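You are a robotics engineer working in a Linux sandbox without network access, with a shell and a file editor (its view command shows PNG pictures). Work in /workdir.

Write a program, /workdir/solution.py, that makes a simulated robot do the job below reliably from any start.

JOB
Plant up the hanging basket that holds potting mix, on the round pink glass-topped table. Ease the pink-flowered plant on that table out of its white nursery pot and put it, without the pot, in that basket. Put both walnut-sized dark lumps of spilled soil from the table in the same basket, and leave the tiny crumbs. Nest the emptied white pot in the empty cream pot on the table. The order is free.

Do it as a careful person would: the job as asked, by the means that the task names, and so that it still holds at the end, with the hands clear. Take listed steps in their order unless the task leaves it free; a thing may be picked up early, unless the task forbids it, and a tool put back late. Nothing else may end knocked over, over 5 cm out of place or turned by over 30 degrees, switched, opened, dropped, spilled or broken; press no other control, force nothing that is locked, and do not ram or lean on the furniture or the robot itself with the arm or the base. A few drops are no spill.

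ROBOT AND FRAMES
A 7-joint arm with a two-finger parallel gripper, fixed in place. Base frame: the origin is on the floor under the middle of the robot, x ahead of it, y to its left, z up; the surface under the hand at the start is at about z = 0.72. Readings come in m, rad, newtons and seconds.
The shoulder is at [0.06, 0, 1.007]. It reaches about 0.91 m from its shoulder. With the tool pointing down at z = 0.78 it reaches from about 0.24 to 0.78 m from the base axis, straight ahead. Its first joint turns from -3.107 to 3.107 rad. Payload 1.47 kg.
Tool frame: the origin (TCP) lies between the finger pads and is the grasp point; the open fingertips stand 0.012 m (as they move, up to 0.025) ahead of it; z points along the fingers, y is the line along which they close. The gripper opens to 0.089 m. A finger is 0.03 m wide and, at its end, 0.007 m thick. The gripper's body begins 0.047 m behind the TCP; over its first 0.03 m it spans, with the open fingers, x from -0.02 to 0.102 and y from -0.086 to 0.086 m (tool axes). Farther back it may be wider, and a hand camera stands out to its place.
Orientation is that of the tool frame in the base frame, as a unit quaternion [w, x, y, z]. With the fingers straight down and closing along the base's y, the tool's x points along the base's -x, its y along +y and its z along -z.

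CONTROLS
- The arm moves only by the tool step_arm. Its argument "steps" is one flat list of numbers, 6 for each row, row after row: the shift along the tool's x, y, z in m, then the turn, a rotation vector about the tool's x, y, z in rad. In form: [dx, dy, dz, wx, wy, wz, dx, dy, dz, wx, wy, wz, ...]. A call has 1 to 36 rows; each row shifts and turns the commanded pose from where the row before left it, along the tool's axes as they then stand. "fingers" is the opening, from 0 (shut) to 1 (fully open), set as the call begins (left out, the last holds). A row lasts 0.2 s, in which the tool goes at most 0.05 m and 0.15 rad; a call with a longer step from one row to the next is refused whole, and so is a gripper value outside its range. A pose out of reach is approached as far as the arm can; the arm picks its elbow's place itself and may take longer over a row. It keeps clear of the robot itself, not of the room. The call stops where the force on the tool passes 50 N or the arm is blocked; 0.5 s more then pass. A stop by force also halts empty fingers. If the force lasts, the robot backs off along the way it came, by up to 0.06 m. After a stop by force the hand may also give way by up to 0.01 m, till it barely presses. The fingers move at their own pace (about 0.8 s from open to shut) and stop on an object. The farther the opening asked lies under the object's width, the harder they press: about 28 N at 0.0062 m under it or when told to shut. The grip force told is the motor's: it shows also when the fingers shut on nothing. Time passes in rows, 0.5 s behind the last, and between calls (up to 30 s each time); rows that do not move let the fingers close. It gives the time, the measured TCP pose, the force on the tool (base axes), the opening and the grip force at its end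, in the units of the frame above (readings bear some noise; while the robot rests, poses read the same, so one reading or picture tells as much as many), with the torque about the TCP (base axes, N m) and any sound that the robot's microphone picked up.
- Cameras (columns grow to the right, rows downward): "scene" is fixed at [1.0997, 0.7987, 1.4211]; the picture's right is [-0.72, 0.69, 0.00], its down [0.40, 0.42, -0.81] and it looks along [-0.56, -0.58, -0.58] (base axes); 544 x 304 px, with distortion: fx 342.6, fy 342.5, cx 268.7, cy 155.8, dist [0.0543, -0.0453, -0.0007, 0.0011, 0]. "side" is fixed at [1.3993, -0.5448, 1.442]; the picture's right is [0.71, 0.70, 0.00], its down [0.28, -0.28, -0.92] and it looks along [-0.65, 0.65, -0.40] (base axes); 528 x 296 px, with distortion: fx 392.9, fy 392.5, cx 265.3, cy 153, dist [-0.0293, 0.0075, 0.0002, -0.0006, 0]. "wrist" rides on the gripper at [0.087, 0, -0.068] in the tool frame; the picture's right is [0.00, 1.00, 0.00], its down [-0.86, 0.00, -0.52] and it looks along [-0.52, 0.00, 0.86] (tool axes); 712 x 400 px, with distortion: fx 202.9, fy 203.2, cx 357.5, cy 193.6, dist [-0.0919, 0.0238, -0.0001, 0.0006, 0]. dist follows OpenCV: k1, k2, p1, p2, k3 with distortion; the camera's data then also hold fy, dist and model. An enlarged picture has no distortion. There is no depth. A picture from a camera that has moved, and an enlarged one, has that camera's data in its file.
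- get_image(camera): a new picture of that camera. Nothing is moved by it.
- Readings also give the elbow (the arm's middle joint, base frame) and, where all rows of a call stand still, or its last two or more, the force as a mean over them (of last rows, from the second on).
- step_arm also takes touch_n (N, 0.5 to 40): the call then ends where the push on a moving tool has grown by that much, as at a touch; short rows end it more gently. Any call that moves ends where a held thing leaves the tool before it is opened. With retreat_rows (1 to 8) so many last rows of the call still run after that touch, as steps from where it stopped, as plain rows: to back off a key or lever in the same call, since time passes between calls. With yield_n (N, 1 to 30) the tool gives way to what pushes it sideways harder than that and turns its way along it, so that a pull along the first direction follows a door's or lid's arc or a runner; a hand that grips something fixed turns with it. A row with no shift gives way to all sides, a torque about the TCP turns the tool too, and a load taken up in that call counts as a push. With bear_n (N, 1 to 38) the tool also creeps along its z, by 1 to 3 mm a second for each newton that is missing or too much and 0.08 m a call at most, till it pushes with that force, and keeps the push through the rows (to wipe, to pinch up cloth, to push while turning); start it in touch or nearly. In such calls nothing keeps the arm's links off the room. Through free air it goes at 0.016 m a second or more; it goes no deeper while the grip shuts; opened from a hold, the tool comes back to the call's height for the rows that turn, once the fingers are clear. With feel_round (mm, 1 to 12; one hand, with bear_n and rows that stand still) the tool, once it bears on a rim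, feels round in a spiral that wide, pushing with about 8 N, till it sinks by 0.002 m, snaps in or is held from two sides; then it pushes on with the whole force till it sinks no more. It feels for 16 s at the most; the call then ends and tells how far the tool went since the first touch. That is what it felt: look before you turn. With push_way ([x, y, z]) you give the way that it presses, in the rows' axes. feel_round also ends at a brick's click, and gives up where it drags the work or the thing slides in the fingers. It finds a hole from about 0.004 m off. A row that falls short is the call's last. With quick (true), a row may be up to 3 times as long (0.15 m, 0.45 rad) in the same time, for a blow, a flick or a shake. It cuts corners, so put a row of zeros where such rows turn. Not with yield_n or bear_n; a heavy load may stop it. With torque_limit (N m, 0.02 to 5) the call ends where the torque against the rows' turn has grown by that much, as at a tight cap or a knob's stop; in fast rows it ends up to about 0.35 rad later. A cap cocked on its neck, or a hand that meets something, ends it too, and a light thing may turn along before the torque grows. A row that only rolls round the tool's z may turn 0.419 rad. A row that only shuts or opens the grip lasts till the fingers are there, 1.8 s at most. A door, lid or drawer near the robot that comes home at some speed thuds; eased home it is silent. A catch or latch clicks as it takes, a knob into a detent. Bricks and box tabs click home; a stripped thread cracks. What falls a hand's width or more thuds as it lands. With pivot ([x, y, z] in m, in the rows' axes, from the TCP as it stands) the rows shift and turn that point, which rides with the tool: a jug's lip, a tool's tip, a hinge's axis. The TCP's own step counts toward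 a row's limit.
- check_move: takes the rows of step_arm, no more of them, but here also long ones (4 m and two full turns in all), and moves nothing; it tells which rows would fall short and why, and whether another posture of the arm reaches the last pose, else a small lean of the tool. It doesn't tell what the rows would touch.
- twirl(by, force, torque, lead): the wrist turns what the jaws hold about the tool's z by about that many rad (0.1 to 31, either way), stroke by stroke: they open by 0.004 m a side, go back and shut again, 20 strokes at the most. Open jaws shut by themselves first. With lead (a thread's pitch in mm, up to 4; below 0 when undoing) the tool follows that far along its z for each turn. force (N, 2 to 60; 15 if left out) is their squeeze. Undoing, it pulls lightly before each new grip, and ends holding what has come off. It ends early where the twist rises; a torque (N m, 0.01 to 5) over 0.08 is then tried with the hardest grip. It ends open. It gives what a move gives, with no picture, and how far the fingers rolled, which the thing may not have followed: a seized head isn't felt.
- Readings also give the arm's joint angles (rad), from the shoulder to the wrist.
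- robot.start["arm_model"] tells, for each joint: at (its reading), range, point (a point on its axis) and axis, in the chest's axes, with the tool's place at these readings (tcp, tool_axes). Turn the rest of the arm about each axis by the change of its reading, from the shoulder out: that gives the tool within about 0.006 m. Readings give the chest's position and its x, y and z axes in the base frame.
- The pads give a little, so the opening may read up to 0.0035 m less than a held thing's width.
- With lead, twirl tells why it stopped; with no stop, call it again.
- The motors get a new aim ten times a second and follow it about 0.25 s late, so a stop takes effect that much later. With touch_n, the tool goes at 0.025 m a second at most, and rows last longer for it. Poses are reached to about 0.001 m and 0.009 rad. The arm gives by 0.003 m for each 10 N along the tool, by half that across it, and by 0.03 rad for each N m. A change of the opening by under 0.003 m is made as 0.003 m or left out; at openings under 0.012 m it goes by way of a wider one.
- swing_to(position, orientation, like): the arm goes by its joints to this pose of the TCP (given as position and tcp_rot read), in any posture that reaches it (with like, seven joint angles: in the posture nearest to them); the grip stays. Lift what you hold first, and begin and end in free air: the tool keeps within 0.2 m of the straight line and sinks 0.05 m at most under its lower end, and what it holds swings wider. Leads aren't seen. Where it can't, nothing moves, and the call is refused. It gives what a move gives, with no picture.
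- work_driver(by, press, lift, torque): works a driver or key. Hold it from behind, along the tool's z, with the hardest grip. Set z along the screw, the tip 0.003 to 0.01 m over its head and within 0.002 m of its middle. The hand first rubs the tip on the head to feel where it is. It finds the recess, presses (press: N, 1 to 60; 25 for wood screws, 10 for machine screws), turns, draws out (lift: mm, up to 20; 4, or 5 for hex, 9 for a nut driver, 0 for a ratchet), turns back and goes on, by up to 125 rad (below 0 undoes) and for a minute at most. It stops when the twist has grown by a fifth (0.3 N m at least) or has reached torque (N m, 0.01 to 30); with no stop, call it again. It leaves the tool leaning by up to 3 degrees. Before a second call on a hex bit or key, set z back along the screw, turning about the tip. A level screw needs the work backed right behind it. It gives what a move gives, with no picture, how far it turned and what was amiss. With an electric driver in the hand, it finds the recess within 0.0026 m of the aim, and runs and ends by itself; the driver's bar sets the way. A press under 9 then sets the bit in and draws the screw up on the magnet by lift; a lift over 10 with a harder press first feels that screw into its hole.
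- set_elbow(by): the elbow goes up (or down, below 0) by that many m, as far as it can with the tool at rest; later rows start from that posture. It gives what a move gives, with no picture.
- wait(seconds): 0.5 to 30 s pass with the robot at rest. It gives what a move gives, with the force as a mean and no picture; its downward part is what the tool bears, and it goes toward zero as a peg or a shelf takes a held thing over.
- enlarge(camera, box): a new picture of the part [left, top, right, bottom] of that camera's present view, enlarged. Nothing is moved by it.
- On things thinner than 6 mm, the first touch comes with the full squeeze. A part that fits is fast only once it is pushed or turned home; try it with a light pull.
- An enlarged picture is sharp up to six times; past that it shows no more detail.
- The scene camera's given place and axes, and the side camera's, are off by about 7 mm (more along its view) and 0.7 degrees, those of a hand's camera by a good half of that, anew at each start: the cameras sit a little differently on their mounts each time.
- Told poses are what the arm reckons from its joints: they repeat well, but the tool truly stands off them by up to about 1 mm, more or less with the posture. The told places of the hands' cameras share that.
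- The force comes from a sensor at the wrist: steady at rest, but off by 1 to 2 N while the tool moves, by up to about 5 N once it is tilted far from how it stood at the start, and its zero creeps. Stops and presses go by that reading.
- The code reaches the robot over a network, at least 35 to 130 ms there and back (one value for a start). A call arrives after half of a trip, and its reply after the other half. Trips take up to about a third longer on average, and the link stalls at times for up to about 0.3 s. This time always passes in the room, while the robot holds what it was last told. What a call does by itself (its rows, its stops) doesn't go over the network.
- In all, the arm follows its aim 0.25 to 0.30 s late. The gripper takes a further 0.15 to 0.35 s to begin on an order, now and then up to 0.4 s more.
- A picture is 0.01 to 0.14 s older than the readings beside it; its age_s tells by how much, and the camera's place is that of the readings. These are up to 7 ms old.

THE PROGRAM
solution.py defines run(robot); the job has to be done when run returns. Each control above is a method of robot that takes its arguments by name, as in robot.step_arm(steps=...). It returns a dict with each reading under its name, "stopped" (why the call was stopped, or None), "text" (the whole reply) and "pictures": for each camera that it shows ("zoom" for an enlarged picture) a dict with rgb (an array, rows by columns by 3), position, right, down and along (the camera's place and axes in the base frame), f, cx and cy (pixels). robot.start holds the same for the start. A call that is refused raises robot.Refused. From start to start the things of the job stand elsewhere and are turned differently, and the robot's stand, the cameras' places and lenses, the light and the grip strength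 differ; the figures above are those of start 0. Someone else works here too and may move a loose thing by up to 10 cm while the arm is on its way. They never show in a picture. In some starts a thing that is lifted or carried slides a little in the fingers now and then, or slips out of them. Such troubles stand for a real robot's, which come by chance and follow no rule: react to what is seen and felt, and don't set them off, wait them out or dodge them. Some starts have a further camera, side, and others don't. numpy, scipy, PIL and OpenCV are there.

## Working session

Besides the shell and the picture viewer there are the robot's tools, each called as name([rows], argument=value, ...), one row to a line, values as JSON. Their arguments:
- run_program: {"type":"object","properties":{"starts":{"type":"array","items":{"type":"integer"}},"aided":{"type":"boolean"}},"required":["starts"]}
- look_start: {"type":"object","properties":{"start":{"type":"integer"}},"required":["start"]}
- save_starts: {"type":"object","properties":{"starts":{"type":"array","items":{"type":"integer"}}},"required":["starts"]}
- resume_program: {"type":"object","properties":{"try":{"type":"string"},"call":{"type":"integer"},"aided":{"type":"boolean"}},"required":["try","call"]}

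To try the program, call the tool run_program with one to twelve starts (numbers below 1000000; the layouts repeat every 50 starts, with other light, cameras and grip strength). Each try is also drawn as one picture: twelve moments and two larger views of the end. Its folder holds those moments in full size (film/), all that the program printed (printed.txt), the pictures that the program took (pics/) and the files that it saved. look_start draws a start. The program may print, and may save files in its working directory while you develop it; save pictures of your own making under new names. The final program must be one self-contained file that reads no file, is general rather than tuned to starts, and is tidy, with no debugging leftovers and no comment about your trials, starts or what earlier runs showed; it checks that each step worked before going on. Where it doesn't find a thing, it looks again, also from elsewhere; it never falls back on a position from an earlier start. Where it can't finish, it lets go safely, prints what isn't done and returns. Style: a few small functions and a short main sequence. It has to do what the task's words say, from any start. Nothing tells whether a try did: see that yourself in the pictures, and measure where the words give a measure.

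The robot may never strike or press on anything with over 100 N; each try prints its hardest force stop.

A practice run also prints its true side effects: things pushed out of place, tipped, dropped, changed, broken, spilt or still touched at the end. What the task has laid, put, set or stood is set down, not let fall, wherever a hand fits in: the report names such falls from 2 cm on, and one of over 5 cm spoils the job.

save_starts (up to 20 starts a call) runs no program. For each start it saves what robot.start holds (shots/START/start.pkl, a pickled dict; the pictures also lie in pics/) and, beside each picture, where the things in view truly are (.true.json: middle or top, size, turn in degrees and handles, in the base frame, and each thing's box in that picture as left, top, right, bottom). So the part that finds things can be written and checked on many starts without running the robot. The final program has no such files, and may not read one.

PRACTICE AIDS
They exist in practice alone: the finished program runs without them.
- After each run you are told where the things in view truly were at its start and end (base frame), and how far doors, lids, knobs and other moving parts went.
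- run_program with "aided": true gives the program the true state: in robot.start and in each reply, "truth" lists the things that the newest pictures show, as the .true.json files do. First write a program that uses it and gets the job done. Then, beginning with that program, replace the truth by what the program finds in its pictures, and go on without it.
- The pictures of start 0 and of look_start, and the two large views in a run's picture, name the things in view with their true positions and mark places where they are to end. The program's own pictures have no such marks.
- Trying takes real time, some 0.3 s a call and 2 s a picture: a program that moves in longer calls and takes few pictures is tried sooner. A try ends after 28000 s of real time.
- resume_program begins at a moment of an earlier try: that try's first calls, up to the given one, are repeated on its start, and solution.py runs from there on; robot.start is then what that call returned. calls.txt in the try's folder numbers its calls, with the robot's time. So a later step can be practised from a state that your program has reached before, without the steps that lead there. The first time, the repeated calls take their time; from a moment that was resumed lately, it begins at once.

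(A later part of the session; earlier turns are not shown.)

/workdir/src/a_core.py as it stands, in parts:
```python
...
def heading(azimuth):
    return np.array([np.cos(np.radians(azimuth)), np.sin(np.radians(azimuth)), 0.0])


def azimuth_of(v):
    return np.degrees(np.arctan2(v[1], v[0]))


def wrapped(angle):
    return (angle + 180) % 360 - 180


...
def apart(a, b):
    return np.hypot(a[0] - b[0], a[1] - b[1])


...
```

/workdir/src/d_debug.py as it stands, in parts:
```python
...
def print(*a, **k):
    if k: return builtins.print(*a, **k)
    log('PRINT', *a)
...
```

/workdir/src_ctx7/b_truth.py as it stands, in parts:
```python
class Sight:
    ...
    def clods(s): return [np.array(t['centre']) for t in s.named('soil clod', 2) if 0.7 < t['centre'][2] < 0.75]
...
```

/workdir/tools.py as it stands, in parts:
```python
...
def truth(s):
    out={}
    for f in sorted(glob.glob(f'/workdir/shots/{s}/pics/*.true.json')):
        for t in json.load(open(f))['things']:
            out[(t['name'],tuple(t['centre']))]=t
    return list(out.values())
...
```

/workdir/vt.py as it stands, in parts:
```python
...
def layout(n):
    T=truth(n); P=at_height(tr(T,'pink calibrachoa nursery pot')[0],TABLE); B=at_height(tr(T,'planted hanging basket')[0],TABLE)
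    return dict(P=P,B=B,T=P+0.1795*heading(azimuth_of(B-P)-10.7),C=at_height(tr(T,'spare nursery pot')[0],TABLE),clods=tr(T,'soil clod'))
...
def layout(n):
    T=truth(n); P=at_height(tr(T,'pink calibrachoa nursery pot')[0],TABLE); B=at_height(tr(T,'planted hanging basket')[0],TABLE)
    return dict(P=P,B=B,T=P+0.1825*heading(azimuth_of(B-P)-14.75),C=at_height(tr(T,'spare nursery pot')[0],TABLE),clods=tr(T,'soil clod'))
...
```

```bash
cd /workdir; cat src/d_debug.py; cat sum.sh f.sh
```

```text
LOG = open('log.txt', 'w')
np.set_printoptions(precision=3, suppress=True, linewidth=200)
def log(*a): print(*a, file=LOG, flush=True)
SHORT = {'pink calibrachoa plant': 'pl', 'pink calibrachoa nursery pot': 'pot', 'spare nursery pot': 'cr', 'planted hanging basket': 'bk', 'soil clod': 'cl', 'plant food jar': 'jar', 'plant label': 'lab'}
KEYS = {'stopped', 'text', 'time_s', 'position', 'tcp_rot', 'ft_force', 'wrist_torque', 'grip_width', 'finger_force', 'joint angles', 'elbow', 'chest position', 'chest axes', 'pictures', 'arm_model', 'truth', 'taken'}
class Spy:
    def __init__(s, robot):
        s.robot = robot; s.start = dict(robot.start); s.start.setdefault('arm_model', None); s.last = robot.start; s.Refused = robot.Refused; s.seen = {}; s.n = 0
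    def __getattr__(s, name):
        def call(**k):
            r = s.last = getattr(s.robot, name)(**k); s.n += 1; ch = []
            for t in r.get('truth', []):
                if t['name'] in SHORT:
                    key = SHORT[t['name']] + ('%d' % (t['size'][0] * 1000) if t['name'] == 'soil clod' else '')
                    v = np.r_[t['centre'], t['tilt'] / 1000, t['yaw'] / 3000]
                    if key not in s.seen or np.abs(v - s.seen[key]).max() > 0.0025:
                        s.seen[key] = v; ch.append('%s(%d %d %d t%d y%d)' % (key, *np.round(v[:3] * 1000), t['tilt'], t['yaw']))
            sh = [t for t in r.get('truth', []) if t['name'] == 'pink calibrachoa shoots']
            bent = sorted(int(t['now']) for t in sh if abs(t['now']) > 11)
            if bent: ch.append('sh%s' % bent)
            ch += ['%s=%s' % (k, str(r[k])[:60]) for k in r if k not in KEYS and not k.startswith('joints allow') and 'times' not in k and k != 'mean force' and not k.startswith('stopped')]
            if 'position' in r:
                log(s.n, '(%d %d %d)' % tuple(np.round(np.array(r['position']) * 1000)), 'F%.0f,%.0f,%.0f' % tuple(r['ft_force']), 'w%.1f/%.0f' % (r['grip_width'] * 1000, r['finger_force']), 'j %.1f %.1f %.1f' % tuple(np.array(r['joint angles'])[[0, 2, 6]]), (r['stopped'] or '')[8:44], *[r[k] for k in r if 'sound' in k], *ch)
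            elif ch: log(s.n, name, *ch)
            return r
        return call
import pickle, sys, builtins
TRUE = {}
def true_ball(T):
    pl = [t for t in T if t['name'] == 'pink calibrachoa plant']; sh = [t for t in T if t['name'] == 'pink calibrachoa shoots']
    if not pl or len(sh) < 4: return None
    c = np.array(pl[0]['centre']); ax = [np.array(t['axis']) for t in sh]
    A = unit(max((np.cross(x, y) for x in ax for y in ax), key=np.linalg.norm)); A *= np.sign(A @ (np.array(sh[0]['pivot']) - c))
    t = min(sh, key=lambda t: (np.array(t['centre']) - c) @ A); d = np.array(t['pivot']) - c
    e = unit(np.cross(t['axis'], A)); br = turn(A, 20) @ (e * np.sign(e @ d)); top = unit(UP - A * A[2] + 1e-9)
    return c, A, np.degrees(np.arctan2(br @ np.cross(top, A), br @ top))
def mm(v): return '(%s)' % ' '.join('%.0f' % (x * 1000) for x in v)
def instrument():
    view = Job.view
    def view2(job):
        v = view(job); r = job.robot.last; job.count = getattr(job, 'count', 0) + 1; T = r.get('truth', [])
        for n in {t['name'] for t in T}: TRUE[n] = [t for t in T if t['name'] == n]
        if true_ball(T): TRUE['ball'] = true_ball(T)
        who = sys._getframe(1).f_code.co_name
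        if who == 'look': who = getattr(sys._getframe(1).f_locals['see'], '__name__', 'x').strip('<>')
        pickle.dump(dict(tag=who, pic=r['pictures']['wrist'], truth=T, p=job.arm.p, R=job.arm.R, width=job.arm.width, table=job.table, basket=job.basket, pots=dict(job.pots), plant=job.plant), open('snap%02d_%s.pkl' % (job.count, who), 'wb'))
        return v
    Job.view = view2
    def err(name, p): return mm(min((p[:2] - t['centre'][:2] for t in TRUE[name]), key=np.linalg.norm)) if name in TRUE else mm(p)
    POTS = dict(white='pink calibrachoa nursery pot', cream='spare nursery pot')
    shares = []
    for fn in ('find_upright', 'find_lying', 'find_table'):
        def wrap(f):
            def g(*a, **k):
                r = f(*a, **k); shares.append('%.2f' % r[-1]); return r
            return g
        globals()[fn] = wrap(globals()[fn])
    def told(name, text):
        f = getattr(Job, name)
        def g(job, *a, **k):
            r = f(job, *a, **k)
            try: t = text(job, *a)
            except Exception as e: t = ''
            log('SEE', name[4:], 'ok' if r else 'NO', t, *shares); shares.clear(); return r
        g.__name__ = name; setattr(Job, name, g)
    told('see_table', lambda j, v: 'T' + mm(j.table[:2]) + ' B' + err('planted hanging basket', j.basket) + ' ahead %.0f' % j.ahead)
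    told('see_pot', lambda j, v, n, *a: n + err(POTS[n], j.pots[n]))
    told('see_clods', lambda j, v: ' '.join(err('soil clod', c) for c in j.clods))
    def ball(j, v):
        f, ax = j.plant
        if 'ball' not in TRUE: return mm(f) + ' az %.0f branch %.0f' % (azimuth_of(ax[:, 2]), j.branch)
        c, A, b = TRUE['ball']; t = mm(f + 0.0525 * ax[:, 2] - c) + ' daz %.0f tilt %.0f branch %.0f/%.0f' % (wrapped(azimuth_of(ax[:, 2]) - azimuth_of(A)), np.degrees(np.arccos(A[2])), j.branch, b)
        if CHEAT: j.branch = b
        return t
    told('see_ball', ball)
    for fn in PHASES:
        def wrap(f, fn=fn):
            def g(*a, **k):
                log('PHASE', fn); return f(*a, **k)
            g.__name__ = fn; return g
        if fn in globals(): globals()[fn] = wrap(globals()[fn])
    cw = clod_width
    def cw2(e, c, a):
        w = cw(e, c, a); log('SEE width %.1f' % (w * 1000), err('soil clod', c)); return w
    globals()['clod_width'] = cw2
PHASES = ('grasp_clod', 'carry_clod', 'grasp_potted', 'pour', 'stand_pot', 'pinch_pot', 'grasp_ball', 'bed_in', 'stand_clear', 'roll_plant')
def print(*a, **k):
    if k: return builtins.print(*a, **k)
    log('PRINT', *a)
def run(robot):
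    global NO
    NO = STARTS.get((round(robot.start['position'][0], 3), round(robot.start['position'][1], 3)))
    globals().update(params(NO)); log('START', NO, list(robot.start['pictures'])); instrument()
    try: globals().get('probe', main)(Spy(robot))
    except Exception as e:
        import traceback; log('EXC', traceback.format_exc()[-700:]); builtins.print('EXC', repr(e)[:90])
    if 'ball' in TRUE: log('END tilt %.0f' % np.degrees(np.arccos(TRUE['ball'][1][2])), np.round(TRUE['ball'][1], 2))
STARTS= {(0.338, 0.413): 0, (0.377, 0.272): 1, (0.359, -0.105): 2, (0.373, 0.01): 3, (0.213, 0.411): 4, (0.387, 0.055): 5, (0.391, -0.043): 6, (0.364, 0.018): 7, (0.366, 0.139): 8, (0.294, 0.126): 9, (0.291, 0.36): 10, (0.336, 0.415): 11, (0.44, 0.185): 12, (0.335, 0.143): 13, (0.417, 0.25): 14, (0.354, -0.101): 15, (0.39, -0.028): 16, (0.38, -0.043): 17, (0.361, 0.152): 18, (0.383, -0.08): 19, (0.397, 0.253): 20, (0.303, 0.103): 21, (0.381, 0.075): 22, (0.313, 0.215): 23, (0.185, 0.307): 24, (0.374, 0.273): 25, (0.394, 0.033): 26, (0.346, 0.406): 27, (0.251, 0.441): 28, (0.388, 0.005): 29, (0.368, 0.31): 30, (0.188, 0.413): 31, (0.352, 0.267): 32, (0.377, 0.105): 33, (0.377, 0.378): 34, (0.383, -0.083): 35, (0.216, 0.423): 36, (0.12, 0.447): 37, (0.384, 0.079): 38, (0.372, 0.121): 39, (0.22, 0.411): 40, (0.474, 0.246): 41, (0.249, 0.333): 42, (0.438, 0.176): 43, (0.344, 0.246): 44, (0.356, 0.398): 45, (0.409, 0.051): 46, (0.383, -0.021): 47, (0.36, 0.155): 48, (0.372, 0.275): 49}
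ST0={'arm_model': {'at': [0.97564, 0.08762, 0.00279, 1.50901, -0.00105, 1.54601, -2.16386], 'range': [[-3.05433, 3.05433], [-2.02458, 2.05949], [-3.05433, 3.05433], [-0.05236, 3.15905], [-3.05433, 3.05433], [-1.65806, 3.10669], [-3.05433, 3.05433]], 'point': [[0.06, 0.0, 0.0], [0.06, 0.0, 0.0], [0.0744, 0.0212, 0.2919], [0.1036, 0.0646, 0.2873], [0.2959, 0.3503, 0.3559], [0.2959, 0.3503, 0.3559], [0.3383, 0.4132, 0.2589]], 'axis': [[0.0, 0.0, 1.0], [-0.8281, 0.5606, 0.0], [0.049, 0.0724, 0.9962], [-0.8296, 0.5583, 0.0002], [0.5582, 0.8293, -0.0258], [-0.8296, 0.5583, -0.0008], [0.0002, -0.0012, -1.0]], 'slides': [False, False, False, False, False, False, False], 'tcp': [0.3383, 0.413, 0.1091], 'tool_axes': [[-1.0, -0.0006, -0.0002], [-0.0006, 1.0, -0.0012], [0.0002, -0.0012, -1.0]]}, 'chest position': [-0.0001, -0.0, 1.0069], 'position': [0.3382, 0.4131, 1.116], 'tcp_rot': [0.0, -0.001, 1.0, -0.001]}

_K = Kinematics
def Kinematics(start): return _K(start if start['time_s'] == 0 else ST0)
#!/bin/bash
# sum.sh RUNPREFIX [pattern] : one block per start
for d in $(ls -dv /workdir/runs/$1_*); do echo -n "${d##*_start}: "; grep -h "^\(${2:-SEE\|PRINT\|EXC\|END}\)" $d/log.txt | sed 's/^SEE //; s/ ok / /; s/^pot //' | cut -c1-150 | paste -sd'|' ; done
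f () 
{ 
    grep -v "get_image\|SEE" runs/$1/log.txt | sed -n "/$2/,/$3/p" | sed 's/ in row [0-9]*: the force on the tool cha.\?/ TOUCH/; s/ y-\?[0-9]*)/)/g; s/ j -\?[0-9.]* -\?[0-9.]* -\?[0-9.]*//' | awk '{k=$2$3$4$5$6; if(k!=p||NF>6)print; p=k}' | cut -c1-110 | head -${4:-40}
}
```

```bash
cd /workdir; cat vt.py tools.py; cat src/p2.py src/p4.py src/p5.py
```

```text
from tools import *
import time
exec(open('/workdir/src/a_core.py').read()+open('/workdir/src/b_view.py').read())
np.set_printoptions(precision=3,suppress=True,linewidth=200)
def tr(T,n): return [np.array(t['centre']) for t in T if t['name']==n]
def layout(n):
    T=truth(n); P=at_height(tr(T,'pink calibrachoa nursery pot')[0],TABLE); B=at_height(tr(T,'planted hanging basket')[0],TABLE)
    return dict(P=P,B=B,T=P+0.1795*heading(azimuth_of(B-P)-10.7),C=at_height(tr(T,'spare nursery pot')[0],TABLE),clods=tr(T,'soil clod'))
def mk(s,T): return View(s['pic']).classify(T,[placed(h,s['p'],s['R']) for h in hand_parts(s['width'])])
def paint(m): return np.dstack([np.clip(-m,0,1)*160,np.clip(m,0,1)*255,0*m]).astype(np.uint8)
def draw(im,v,pts,c=(255,255,0)):
    h=cv2.convexHull(np.round(v.pixels(pts)*16).astype(np.int32)); cv2.polylines(im,[h],True,c,1,cv2.LINE_AA,4); return im
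def layout(n):
    T=truth(n); P=at_height(tr(T,'pink calibrachoa nursery pot')[0],TABLE); B=at_height(tr(T,'planted hanging basket')[0],TABLE)
    return dict(P=P,B=B,T=P+0.1825*heading(azimuth_of(B-P)-14.75),C=at_height(tr(T,'spare nursery pot')[0],TABLE),clods=tr(T,'soil clod'))
def ball_truth(TT):
    c=tr(TT,'pink calibrachoa plant')[0]; sh=[t for t in TT if t['name']=='pink calibrachoa shoots']; ax=[np.array(t['axis']) for t in sh]
    A=unit(max((np.cross(x,y) for x in ax for y in ax),key=np.linalg.norm)); A*=np.sign(A@(np.array(sh[0]['pivot'])-c))
    t=min(sh,key=lambda t:(np.array(t['centre'])-c)@A); d=np.array(t['pivot'])-c
    e=unit(np.cross(t['axis'],A)); br=turn(A,20)@(e*np.sign(e@d)); top=unit(UP-A*A[2])
    return c-0.0525*A,leaning(azimuth_of(A),np.degrees(np.arccos(A[2]))),np.degrees(np.arctan2(br@np.cross(top,A),br@top)),br
import json,pickle,glob,numpy as np,cv2
from PIL import Image
def truth(s):
    out={}
    for f in sorted(glob.glob(f'/workdir/shots/{s}/pics/*.true.json')):
        for t in json.load(open(f))['things']:
            out[(t['name'],tuple(t['centre']))]=t
    return list(out.values())
def start(s): return pickle.load(open(f'/workdir/shots/{s}/start.pkl','rb'))
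def sheet(ims,cols,path,scale=1):
    h=max(i.shape[0] for i in ims); w=max(i.shape[1] for i in ims)
    rows=(len(ims)+cols-1)//cols
    S=np.zeros((rows*h,cols*w,3),np.uint8)
    for k,i in enumerate(ims):
        S[k//cols*h:k//cols*h+i.shape[0],k%cols*w:k%cols*w+i.shape[1]]=i
    if scale!=1: S=cv2.resize(S,None,fx=scale,fy=scale,interpolation=cv2.INTER_CUBIC if scale>1 else cv2.INTER_AREA)
    Image.fromarray(S).save(path)
def snaps(run,tag='*'):
    return [pickle.load(open(f,'rb')) for f in sorted(glob.glob(f'/workdir/runs/{run}/snap*_{tag}.pkl'))]
def ball_axes(axis, lean):
    f = -turn(-axis, lean) @ unit(UP - axis * axis[2])
    return np.column_stack([f, np.cross(axis, f), axis])
def probe(robot):
    job = Job(robot); arm = job.arm
    job.ahead = 39.7; home = job.spot(0.43, 196)
    first = True
    for target in (60, 75, 95, 115, 135, 100, 55, 10, -10, -35, -55, -75, -100, -125, -150):
        for _ in range(3):
            foot, axis, branch = job.sight.ball()
            roll = np.clip(wrapped(target - branch), -56, 56)
            def pose(foot, axis, forward, up, lean, dip=-5): return held(foot, ball_axes(axis, lean), (0, 0), side_grasp(forward, up, dip, 0))
            if first: arm.travel(*pose(foot, axis, -0.11, 0, -roll / 2), fingers=1.0); first = False
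            arm.follow([pose(foot, axis, -0.04, 0, -roll / 2), pose(foot, axis, 0.001, 0.03, -roll / 2)], step=0.012)
            arm.close_until(10, 0.075, 0.055)
            a2 = heading(job.ahead + 15) * 0.94 + UP * 0.342; f2 = at_height(home, TABLE + 0.032)
            arm.follow([pose(foot + 0.006 * UP, axis, 0.001, 0.03, -roll / 2), pose(f2 + 0.006 * UP, a2, 0.001, 0.03, roll / 2), pose(f2, a2, 0.001, 0.03, roll / 2)], step=0.008, sweep=0.06)
            b1 = job.sight.ball()[2]
            arm.grip(OPEN)
            arm.go(*pose(f2, a2, -0.06, -0.01, roll / 2), step=0.012)
            arm.rest(1.5)
            b2 = job.sight.ball()[2]
            log('RESULT', round(branch), '->', round(b1), '->', round(b2))
            if abs(roll) < 55: break
def probe(robot):
    arm = Arm(robot); rng = np.random.default_rng(2); R0 = arm.R
    def ask(w, n=0):
        r = robot.step_arm(steps=[0.0] * 6, fingers=w / 1000 / OPEN); arm.read(r); S = [(arm.width * 1000, arm.squeeze)]; left = bool(r['stopped'])
        if n and (arm.squeeze > 0.6 or abs(arm.width * 1000 - w) > 0.7 or left):
            for _ in range(n): arm.rest(); S.append((arm.width * 1000, arm.squeeze))
        if len(S) == 1: return ''
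        odd = left or np.ptp(S, axis=0).max() > 1.3 or S[0][1] > 4 * (S[0][0] - w) + 2.5
        return '%.1f:' % w + ('ODD' + 'L' * left + ','.join('%.1f/%.0f' % s for s in S) if odd else '%.1f/%.0f' % S[0])
    def clod(): return min((t for t in robot.last['truth'] if t['name'] == 'soil clod'), key=lambda t: apart(t['centre'], arm.p))
    for k in range(22):
        ask(64); t = clod(); R = turn(UP, rng.uniform(-70, 70)) @ R0; z = (0.7465, 0.753)[k % 2]
        arm.go(at_height(t['centre'], z) + rng.uniform(-0.003, 0.003) * R[:, 1], R, step=0.01); out = []
        for w in np.arange(47 + rng.uniform(0, 2), 24, -2.0):
            out.append(ask(w, 3))
            if arm.squeeze > 5: break
            ask(w + 16)
        log('SEQ', 'lh'[k % 2], 'rel%.0f' % wrapped(t['yaw'] - azimuth_of(-R[:, 0])), 't%d' % t['tilt'], *filter(None, out))
def report(robot, arm, tag):
    for cam in ('side', 'scene', 'wrist'):
        robot.get_image(camera=cam); T = robot.last['truth']
        pl = [t for t in T if t['name'] == 'pink calibrachoa plant']; sh = [t for t in T if t['name'] == 'pink calibrachoa shoots']
        if pl and len(sh) > 2: break
    c = np.array(pl[0]['centre']); ax = [np.array(t['axis']) for t in sh]
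    A = unit(max((np.cross(x, y) for x in ax for y in ax), key=np.linalg.norm)); A *= np.sign(A @ (np.array(sh[0]['pivot']) - c))
    u = unit(at_height(arm.R[:, 2], 0)); v = np.cross(UP, u); f = c - 0.0525 * A
    log('SEQ', tag, 'foot %.0f %.0f z%.0f' % ((f - B) @ u * 1000, (f - B) @ v * 1000, f[2] * 1000), 'lean f%.0f l%.0f' % (np.degrees(np.arcsin(A @ u)), np.degrees(np.arcsin(A @ v))),
        'tcp z%.0f h%.0f dip %.0f' % (arm.p[2] * 1000, (arm.p - f) @ A * 1000, -np.degrees(np.arcsin(arm.R[2, 2]))), 'F', np.round(arm.force), 'w%.1f/%.0f' % (arm.width * 1000, arm.squeeze), 'sh', min(int(t['now']) for t in sh))
def probe(robot):
    global B
    arm = Arm(robot); B = np.array([0.643, 0.415, 0.72]); az = azimuth_of(arm.R[:, 2]); u = heading(az)
    report(robot, arm, 'start')
    grasp = side_grasp(-0.004, GH, DIP, 0); spot = B + 0.06 * u
    def pose(z, lean, twist=0): return held(at_height(spot, z), leaning(az + twist, lean), (0, 0), grasp)
    arm.go(*pose(0.85, 14), step=0.01, sweep=0.06); arm.rest(); f0 = arm.force[2]
    arm.go(*pose(0.78, 14), step=0.004, touch_n=3); report(robot, arm, 'touch')
    z = arm.p[2] - pose(0, 14)[0][2]
    for k, lean in enumerate((14, 13, 12, 10, 8, 6, 5)):
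        if z > 0.783 and arm.force[2] - f0 < 10: z -= 0.005
        arm.follow([pose(z, lean, 7), pose(z, lean, -7), pose(z, lean)], sweep=0.07); arm.rest()
        report(robot, arm, 'w%d' % k)
    start = arm.p; arm.grip(OPEN); arm.rest(1); report(robot, arm, 'open')
    for back, rise, dip in ((0.015, 0.003, 4), (0.04, 0.015, 9), (0.11, 0.07, 16), (0.16, 0.24, 30)):
        arm.go(start - back * u + rise * UP, tool(az, 90 - DIP - 5 - dip), step=0.007, sweep=0.05); report(robot, arm, 'exit')
```

```bash
cd /workdir; grep -h SEQ runs/084_*/log.txt | cut -c1-220; ls runs | tail -8; python3 - <<'E'
from tools import *
for t in truth(9):
    if 'clod' in t['name']: print(t)
E
```

```text
SEQ l rel-129 t0 44.6:ODD43.5/21,44.8/0,44.8/0,44.8/0 40.6:ODDL42.2/4,42.2/3,42.2/3,42.2/3 38.6:41.6/7
SEQ h rel-106 t0 42.5:43.5/2 40.5:42.9/6
SEQ l rel-118 t0 43.5:44.2/1 41.5:43.2/3 39.5:42.2/6
SEQ h rel175 t0 35.3:35.8/1 33.3:35.2/6
SEQ l rel-153 t0 41.8:42.2/1 39.8:ODDL37.8/20,40.3/0,40.3/0,40.3/0 37.8:38.4/2 35.8:37.8/7
SEQ h rel179 t1 32.4:33.3/2 30.4:32.6/6
SEQ l rel-143 t1 37.7:38.1/1 35.7:37.8/4 33.7:36.8/9
SEQ h rel-160 t1 34.6:ODDL44.2/0,34.9/0,34.9/1,34.9/0 32.6:33.9/3 30.6:33.6/10
SEQ l rel-133 t1 37.9:38.1/1 35.9:37.1/2 33.9:36.8/5
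SEQ h rel173 t1 33.2:33.6/1 31.2:32.3/3 29.2:31.7/8
SEQ l rel-114 t1 42.4:ODD41.9/1,41.9/0,41.9/0,41.9/1 40.4:41.3/2 38.4:40.6/5 36.4:40.0/9
SEQ h rel155 t1 35.8:36.5/1 33.8:35.2/4 31.8:34.9/9
SEQ l rel-155 t1 36.7:37.8/1 34.7:36.8/5 32.7:35.8/9
SEQ h rel-145 t1 36.2:36.5/1 34.2:35.5/3 32.2:34.9/7
SEQ l rel160 t1 34.4:35.5/3 32.4:34.9/7
SEQ h rel-133 t1 37.4:38.1/2 35.4:37.1/5 33.4:36.8/10
SEQ l rel-100 t1 42.4:ODDL45.4/0,42.2/0,42.2/0,42.2/0 40.4:ODD38.4/19,40.6/0,40.6/0,40.6/0 38.4:ODD38.4/19,39.0/0,39.0/0,39.0/0 36.4:38.4/4 34.4:37.8/8
SEQ h rel-152 t1 32.7:33.3/1 30.7:ODD32.3/6,32.3/6,32.3/7,32.3/6
SEQ l rel-142 t1 32.2:33.6/3 30.2:32.6/7
SEQ h rel169 t1 43.4:44.2/0 41.4:ODD40.6/0,40.6/0,40.6/0,40.6/0 33.4:34.6/2 31.4:33.6/6
SEQ l rel-108 t1 36.2:37.1/2 34.2:36.5/6
SEQ h rel-102 t1 34.7:ODD35.8/4,35.8/5,35.8/5,35.8/6
078_start5
079_start5
080_start5
081_start5
082_start8
082_start9
083_start9
084_start9
{'name': 'soil clod', 'centre': [0.493, 0.079, 0.736], 'size': [0.049, 0.04, 0.032], 'yaw': -112.0, 'tilt': 0, 'foot_top_z': [0.72, 0.752], 'box': [331, 178, 351, 195]}
{'name': 'soil clod', 'centre': [0.539, 0.178, 0.732], 'size': [0.041, 0.039, 0.025], 'yaw': 146.0, 'tilt': 0, 'foot_top_z': [0.72, 0.745]}
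```

```bash
cd /workdir; python3 - <<'E'
from vt import *
rows=[]
for n in range(50):
    L=layout(n); ah=azimuth_of(L['B']-L['T'])
    for t in truth(n):
        if t['name']=='soil clod':
            c=np.array(t['centre']); rows.append((n,t['size'][0],apart(c,L['P']),apart(c,L['B']),apart(c,L['C']),apart(c,L['T']),wrapped(azimuth_of(c-L['T'])-ah)))
R=np.array(rows); print(len(R))
for k,nm in enumerate(['P','B','C','T','ang']): print(nm,np.percentile(R[:,2+k],[0,5,10,25,50,75,90,100]))
im=np.full((700,700,3),255,np.uint8)
def px(p): return (int(350+p[0]*1000),int(350-p[1]*1000))
n=0; L=layout(0)
for t in truth(0):
    c=np.array(t['centre'])-L['T']
    if np.hypot(*c[:2])<0.33 and c[2]>-0.02 and 'clod' not in t['name'] and 'shoots' not in t['name']:
        cv2.circle(im,px(c),max(2,int(max(t['size'][:2])*500)),(0,0,255),1); cv2.putText(im,t['name'][-10:],px(c),0,0.35,(0,0,0))
cv2.circle(im,(350,350),306,(255,0,150),1)
ah=azimuth_of(L['B']-L['T'])
for r in R: cv2.circle(im,px(r[5]*heading(ah+r[6])),4,(150,80,0) if r[1]>0.045 else (0,160,0),-1)
Image.fromarray(im).save('v/clods.png')
E
```

```text
100
P [0.116 0.127 0.134 0.153 0.178 0.223 0.261 0.315]
B [0.271 0.289 0.3   0.323 0.381 0.413 0.438 0.46 ]
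C [0.094 0.11  0.117 0.135 0.164 0.199 0.248 0.295]
T [0.099 0.125 0.132 0.159 0.222 0.254 0.273 0.287]
ang [-179.777 -176.309 -171.664 -164.297 -154.394 -144.645 -136.533 -119.199]
```

View /workdir/v/clods.png

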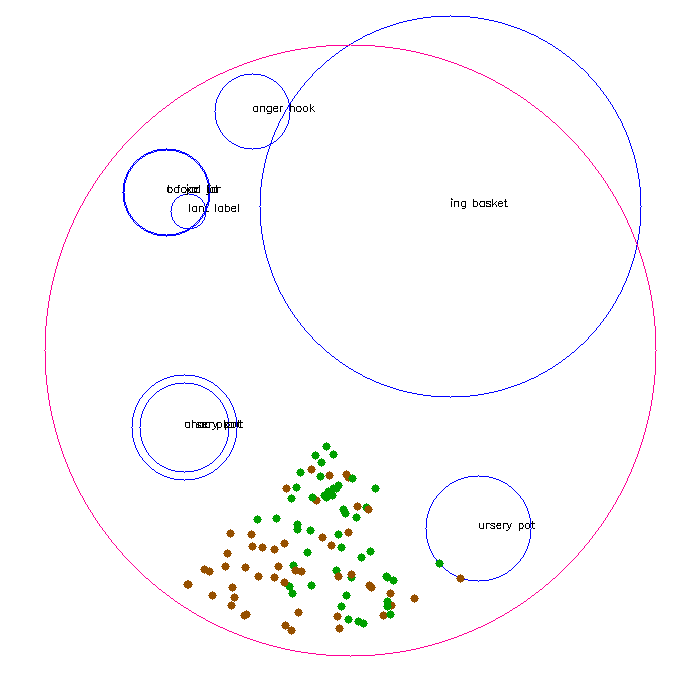

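```bash
cd /workdir; grep -v get_image runs/082_start8/log.txt | tail -22 | cut -c1-200; grep -c . runs/082_start9/log.txt; tail -3 runs/082_start9/calls.txt | cut -c1-200; ls runs/082_start9 runs/082_start8
```

```text
PHASE stand_clear
174 (426 156 787) F-2,-2,-4 w83.9/16 j 1.7 -1.6 -3.0 in row 4: the force on the tool chan pl(410 147 773 t64 y-55) sh[-15]
175 (426 155 787) F0,-0,0 w88.9/0 j 1.7 -1.6 -3.1  pl(408 151 770 t68 y-53)
176 (437 119 842) F-0,0,0 w88.9/0 j 1.7 -1.4 -3.1  out of reach, approached as far as the arm can=row 7 (row 7: joint 2, 7 at its end (1 is at the shoulder); 
EXC ^^^^^^^^^^^^^^^^^^^^^^^^^^^^^^^^^
  File "solution.py", line 857, in attempt
    stand_clear(job)
    ~~~~~~~~~~~^^^^^
  File "solution.py", line 955, in g
    log('PHASE', fn); return f(*a, **k)
                             ~^^^^^^^^^
  File "solution.py", line 579, in stand_clear
    arm.go(arm.p - 0.1 * arm.R[:, 2], step=0.012)
    ~~~~~~^^^^^^^^^^^^^^^^^^^^^^^^^^^^^^^^^^^^^^^
  File "solution.py", line 190, in go
    return self.follow([(np.array(p), self.R if R is None else R)], **options)
           ~~~~~~~~~~~^^^^^^^^^^^^^^^^^^^^^^^^^^^^^^^^^^^^^^^^^^^^^^^^^^^^^^^^
  File "solution.py", line 186, in follow
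    raise Setback("the arm fell short")
<run_path>.Setback: the arm fell short

END tilt 69 [0.76 0.55 0.36]
197
191 368.8 s step_arm
192 369.8 s wait
193 369.9 s get_image
runs/082_start8:
calls.txt
film
film.png
log.txt
pics
printed.txt
snap01_see_table.pkl
snap02_see_table.pkl
snap03_see_clods.pkl
snap04_see_clods.pkl
snap05_grasp_clod.pkl
snap06_see_clods.pkl
snap07_see_clods.pkl
snap08_grasp_clod.pkl
snap09_see_clods.pkl
snap10_see_clods.pkl
snap11_grasp_clod.pkl
snap12_see_potted.pkl
snap13_see_potted.pkl
snap14_see_again.pkl
snap15_see_again.pkl
snap16_pour.pkl
snap17_pour.pkl
snap18_stand_pot.pkl
snap19_lambda.pkl
snap20_lambda.pkl
snap21_lambda.pkl
snap22_lambda.pkl
snap23_pinch_pot.pkl
snap24_nest.pkl
snap25_nest.pkl
snap26_see_ball.pkl
snap27_see_ball.pkl
snap28_grasp_ball.pkl
solution.py

runs/082_start9:
calls.txt
film
film.png
log.txt
pics
printed.txt
snap01_see_table.pkl
snap02_see_table.pkl
snap03_see_clods.pkl
snap04_see_clods.pkl
snap05_grasp_clod.pkl
snap06_see_clods.pkl
snap07_see_clods.pkl
snap08_grasp_clod.pkl
snap09_see_clods.pkl
snap10_see_clods.pkl
snap11_grasp_clod.pkl
snap12_see_potted.pkl
snap13_see_potted.pkl
snap14_see_again.pkl
snap15_see_again.pkl
snap16_pour.pkl
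snap17_pour.pkl
snap18_stand_pot.pkl
snap19_lambda.pkl
snap20_lambda.pkl
snap21_pinch_pot.pkl
snap22_nest.pkl
snap23_nest.pkl
snap24_see_ball.pkl
snap25_see_ball.pkl
snap26_grasp_ball.pkl
snap27_lambda.pkl
snap28_lambda.pkl
solution.py
```

```bash
cd /workdir; grep -v get_image runs/082_start8/log.txt | sed -n '/^15[5-9] /,/^174/p' | cut -c1-170; echo; grep -v "get_image" runs/082_start9/log.txt | awk '/^[0-9]/{printf "%s:%s,%s,%s ", $1,$8,$9,$10} /PHASE/{printf "\n%s ", $2}' | cut -c1-700
```

```text
155 (621 67 876) F0,0,0 w20.2/0 j 0.8 -0.7 0.8 
156 (611 61 975) F0,0,0 w20.2/0 j 0.8 -0.8 1.0 
157 (611 61 975) F0,-0,0 w20.2/0 j 0.8 -0.8 1.0 
159 (611 61 1070) F-0,0,0 w20.2/0 j 0.8 -0.8 1.0 
160 (438 89 1071) F-0,0,0 w88.9/0 j 1.0 -0.6 1.9 
161 (438 89 1071) F0,0,0 w88.9/0 j 1.0 -0.6 1.9 
163 (415 164 1071) F-0,-0,0 w88.9/0 j 1.8 -1.0 -1.1 
164 (415 164 1071) F-0,0,0 w88.9/0 j 1.8 -1.0 -1.1 
SEE ball ok (2 1 1) daz -1 tilt 69 branch 40/25 0.46
PHASE grasp_ball
166 (391 52 1040) F0,0,0 w88.9/0 j 1.8 -0.9 -2.9 
167 (391 50 838) F-0,0,0 w88.9/0 j 1.6 -1.4 -3.1 
168 (391 50 838) F-0,0,0 w88.9/0 j 1.6 -1.4 -3.1 
170 (385 97 790) F-0,0,0 w88.9/0 j 1.6 -1.6 -3.1 
171 (426 156 781) F-2,-2,-1 w88.9/0 j 1.8 -1.6 -3.0  sh[-20]
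172 (426 156 783) F-2,1,3 w84.2/19 j 1.8 -1.6 -3.0  sh[-18, -11]
PHASE bed_in
173 (426 153 793) F-5,-8,-7 w84.2/18 j 1.7 -1.6 -3.0  pl(410 145 777 t63 y-57) bk(644 421 798 t0 y-37) cl49(561 428 818 t62 y179) cl41(562 451 801 t6 y-120) sh[-17] out o
PRINT plant_up: the arm fell short
PHASE stand_clear
174 (426 156 787) F-2,-2,-4 w83.9/16 j 1.7 -1.6 -3.0 in row 4: the force on the tool chan pl(410 147 773 t64 y-55) sh[-15]

1:1.0,-0.2,-1.5 2:1.0,-0.2,-1.5 4:1.0,-0.8,1.3 5:1.0,-0.8,1.3 7:1.0,-0.8,1.3 8:1.0,-0.8,1.3 10:1.0,-0.2,-1.5 11:1.0,-0.2,-1.5 
grasp_clod 13:0.8,-0.6,2.5 14:0.8,-0.6,2.5 15:0.8,-0.6,2.3 16:0.8,-0.6,2.3 18:0.8,-0.6,2.3 19:0.7,-0.5,2.2 20:0.7,-0.5,2.2 21:0.7,-0.5,2.2 22:0.7,-0.5,2.2 23:0.7,-0.5,2.2 24:0.7,-0.5,2.2 
carry_clod 25:0.7,-0.5,2.2 26:0.7,-0.5,2.2 
stand_clear 27:0.8,-0.6,2.4 28:0.8,-0.6,2.5 29:0.7,-0.5,1.4 30:0.7,-0.5,1.4 32:0.8,0.1,-1.4 33:0.8,0.1,-1.4 
grasp_clod 35:0.6,-0.4,2.5 36:0.5,-0.4,2.5 37:0.5,-0.3,2.4 38:0.5,-0.3,2.4 40:0.5,-0.3,2.3 41:0.5,-0.3,2.3 42:0.5,-0.3,2.3 43:0.5,-0.3,2.3 44:0.5,-0.3,2.3 45:0.5,-0.3,2.3 46:0.5,-0.3,2.3 47:0.5,-0.3,2.3 48:0.5,-0.3,2.3 
carry_clod 49:0.5,-0.3,2.3 50:0.6,-0.3,2.5 51:0.7,-0.2,2.8 52:0.9,0.0,1.4 53:0.9,0.0,1.4 54:0.9,0.0,1.4 55:0.9,0.0,1.4 56:0.9,0.0,1.4 57:0.9,0.0,1.4 58:0.9,0.0,1.3 59:0.9,0.1,1.3 60:0.5,-0.2,1.5 61:0.5,-0.2,1.5 63:0.6,0.4,-1.3 64:0.6,0.4,-1.3 
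grasp_clod 66:0.3,-0.0,1.1 67:0.3,-0.0,1.1 68:0.3,-0.0,1.0 69:0.3,-0.0,1.0 71:0.3,-0.1,1.0 72:0.4,-0.0,1.0 73:0.4,-0.0,1.0 
carry_clod 74:0.4,-0.0,1.0 75:0.4,-0.1,1.1 76:0.6,-0.0,1.4 77:0.7,0.2,0.6 78:0.7,0.2,0.6 79:0.7,0.2,0.6 80:0.7,0.2,0.6 81:0.7,0.2,0.6 82:0.7,0.2,0.6 83:0.7,0.2,0.6 84:0.6,0.2,0.6 85:0.4,-0.1,1.5 86:0.4,-0.1,1.5 88:0.5,0.5,-1.3 89:0.5,0.5,-1.3 
grasp_potted 91:0.0,0.2,-2.0 92:-0.2,0.1,-1.8 93:-0.2,0.1,-1.8 95:-0.2,0.3,-2.7 96:-0.2,0.3,-2.6 98:-0.2,0.3,-2.6 99:-0.2,0.3,-2.7 100:-0.1,0.4,-2.7 101:-0.1,0.4,-2.7 102:-0.2,0.4,-2.7 
pour 103:-0.4,0.2,-2.7 104:-0.1,0.1,-1.8 105:-0.1,0.1,-1.8 107:0.1,0.1,-1.3 108:0.2,0.1,-1.0 109:0.2,0.1,-0.8 110:0.2,0.1,-0.8 111:0.2,0.1,-0.9 112:0.1,0.1,-0.9 113:0.1,0.1,-1.0 114:0.1,0.0,-1.1 115:0.0,-0.0,-1.2 116:0.0,-0.0,-1.2 
stand_pot 118:-0.2,0.0,-2.0 119:-0.5,0.2,-2.6 120:-0.5,0.2,-2.6 122:-0.5,0.2,-2.6 123:-0.5,0.2,-2.6 124:-0.4,0.2,-2.6 125:-0.5,0.2,-2.6 126:-0.3,0.1,-2.2 127:-0.3,0.1,-2.0 128:0.1,0.2,-1.6 129:0.1,0.2,-1.6 131:0.3,-0.2,1.7 132:0.3,-0.2,1.7 
pinch_pot 134:0.3,-0.1,1.2 135:0.3,-0.1,1.2 136:0.3,-0.1,1.1 137:0.3,-0.1,1.1 139:0.3,-0.1,1.1 140:0.3,-0.1,1.1 141:0.3,-0.1,1.1 142:0.3,-0.1,1.1 143:0.3,-0.2,1.2 144:0.4,-0.1,1.2 145:0.4,-0.1,1.2 147:0.4,-0.1,1.2 148:0.4,-0.1,1.2 149:0.4,-0.1,1.2 150:0.4,-0.1,1.2 151:0.4,-0.1,1.2 153:0.3,-0.1,1.2 154:0.4,-0.0,1.7 155:0.4,-0.0,1.7 157:0.9,-0.2,-1.5 158:0.9,-0.2,-1.5 
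grasp_ball 160:0.2,-0.2,2.1 161:0.2,-0.2,1.8 162:0.2,-0.2,1.8 164:0.3,-0.2,1.8 165:0.4,-0.1,1.8 166:0.4,-0.1,1.8 
bed_in 167:0.1,-0.2,0.5 168:0.1,-0.2,0.7 169:0.6,0.1,1.2 170:0.7,-0.0,1.3 171:0.7,-0.0,1.3 172:0.6,0.0,1.3 173:0.6,0.0,1.3 174:0.6,0.0,1.3 175:0.6,0.0,1.2 176:0.6,0.0,1.2 177:0.6,0.1,1.2 178:0.6,0.1,1.2 179:0.6,0.1,1.2 180:0.6,0.1,1.1 181:0.5,0.2,1.0 182:0.5,0.2,1.0 183:0.5,0.2,1.0 184:0.5,0.1,1.1 185:0.6,-0.0,1.4 186:0.6,-0.1,1.7 187:0.6,-0.2,2.0 188:0.7,-0.3,1.6 189:0.7,-0.3,1.6 191:0.7,0.3,-1.5 192:0.7,0.3,-1.5 
```

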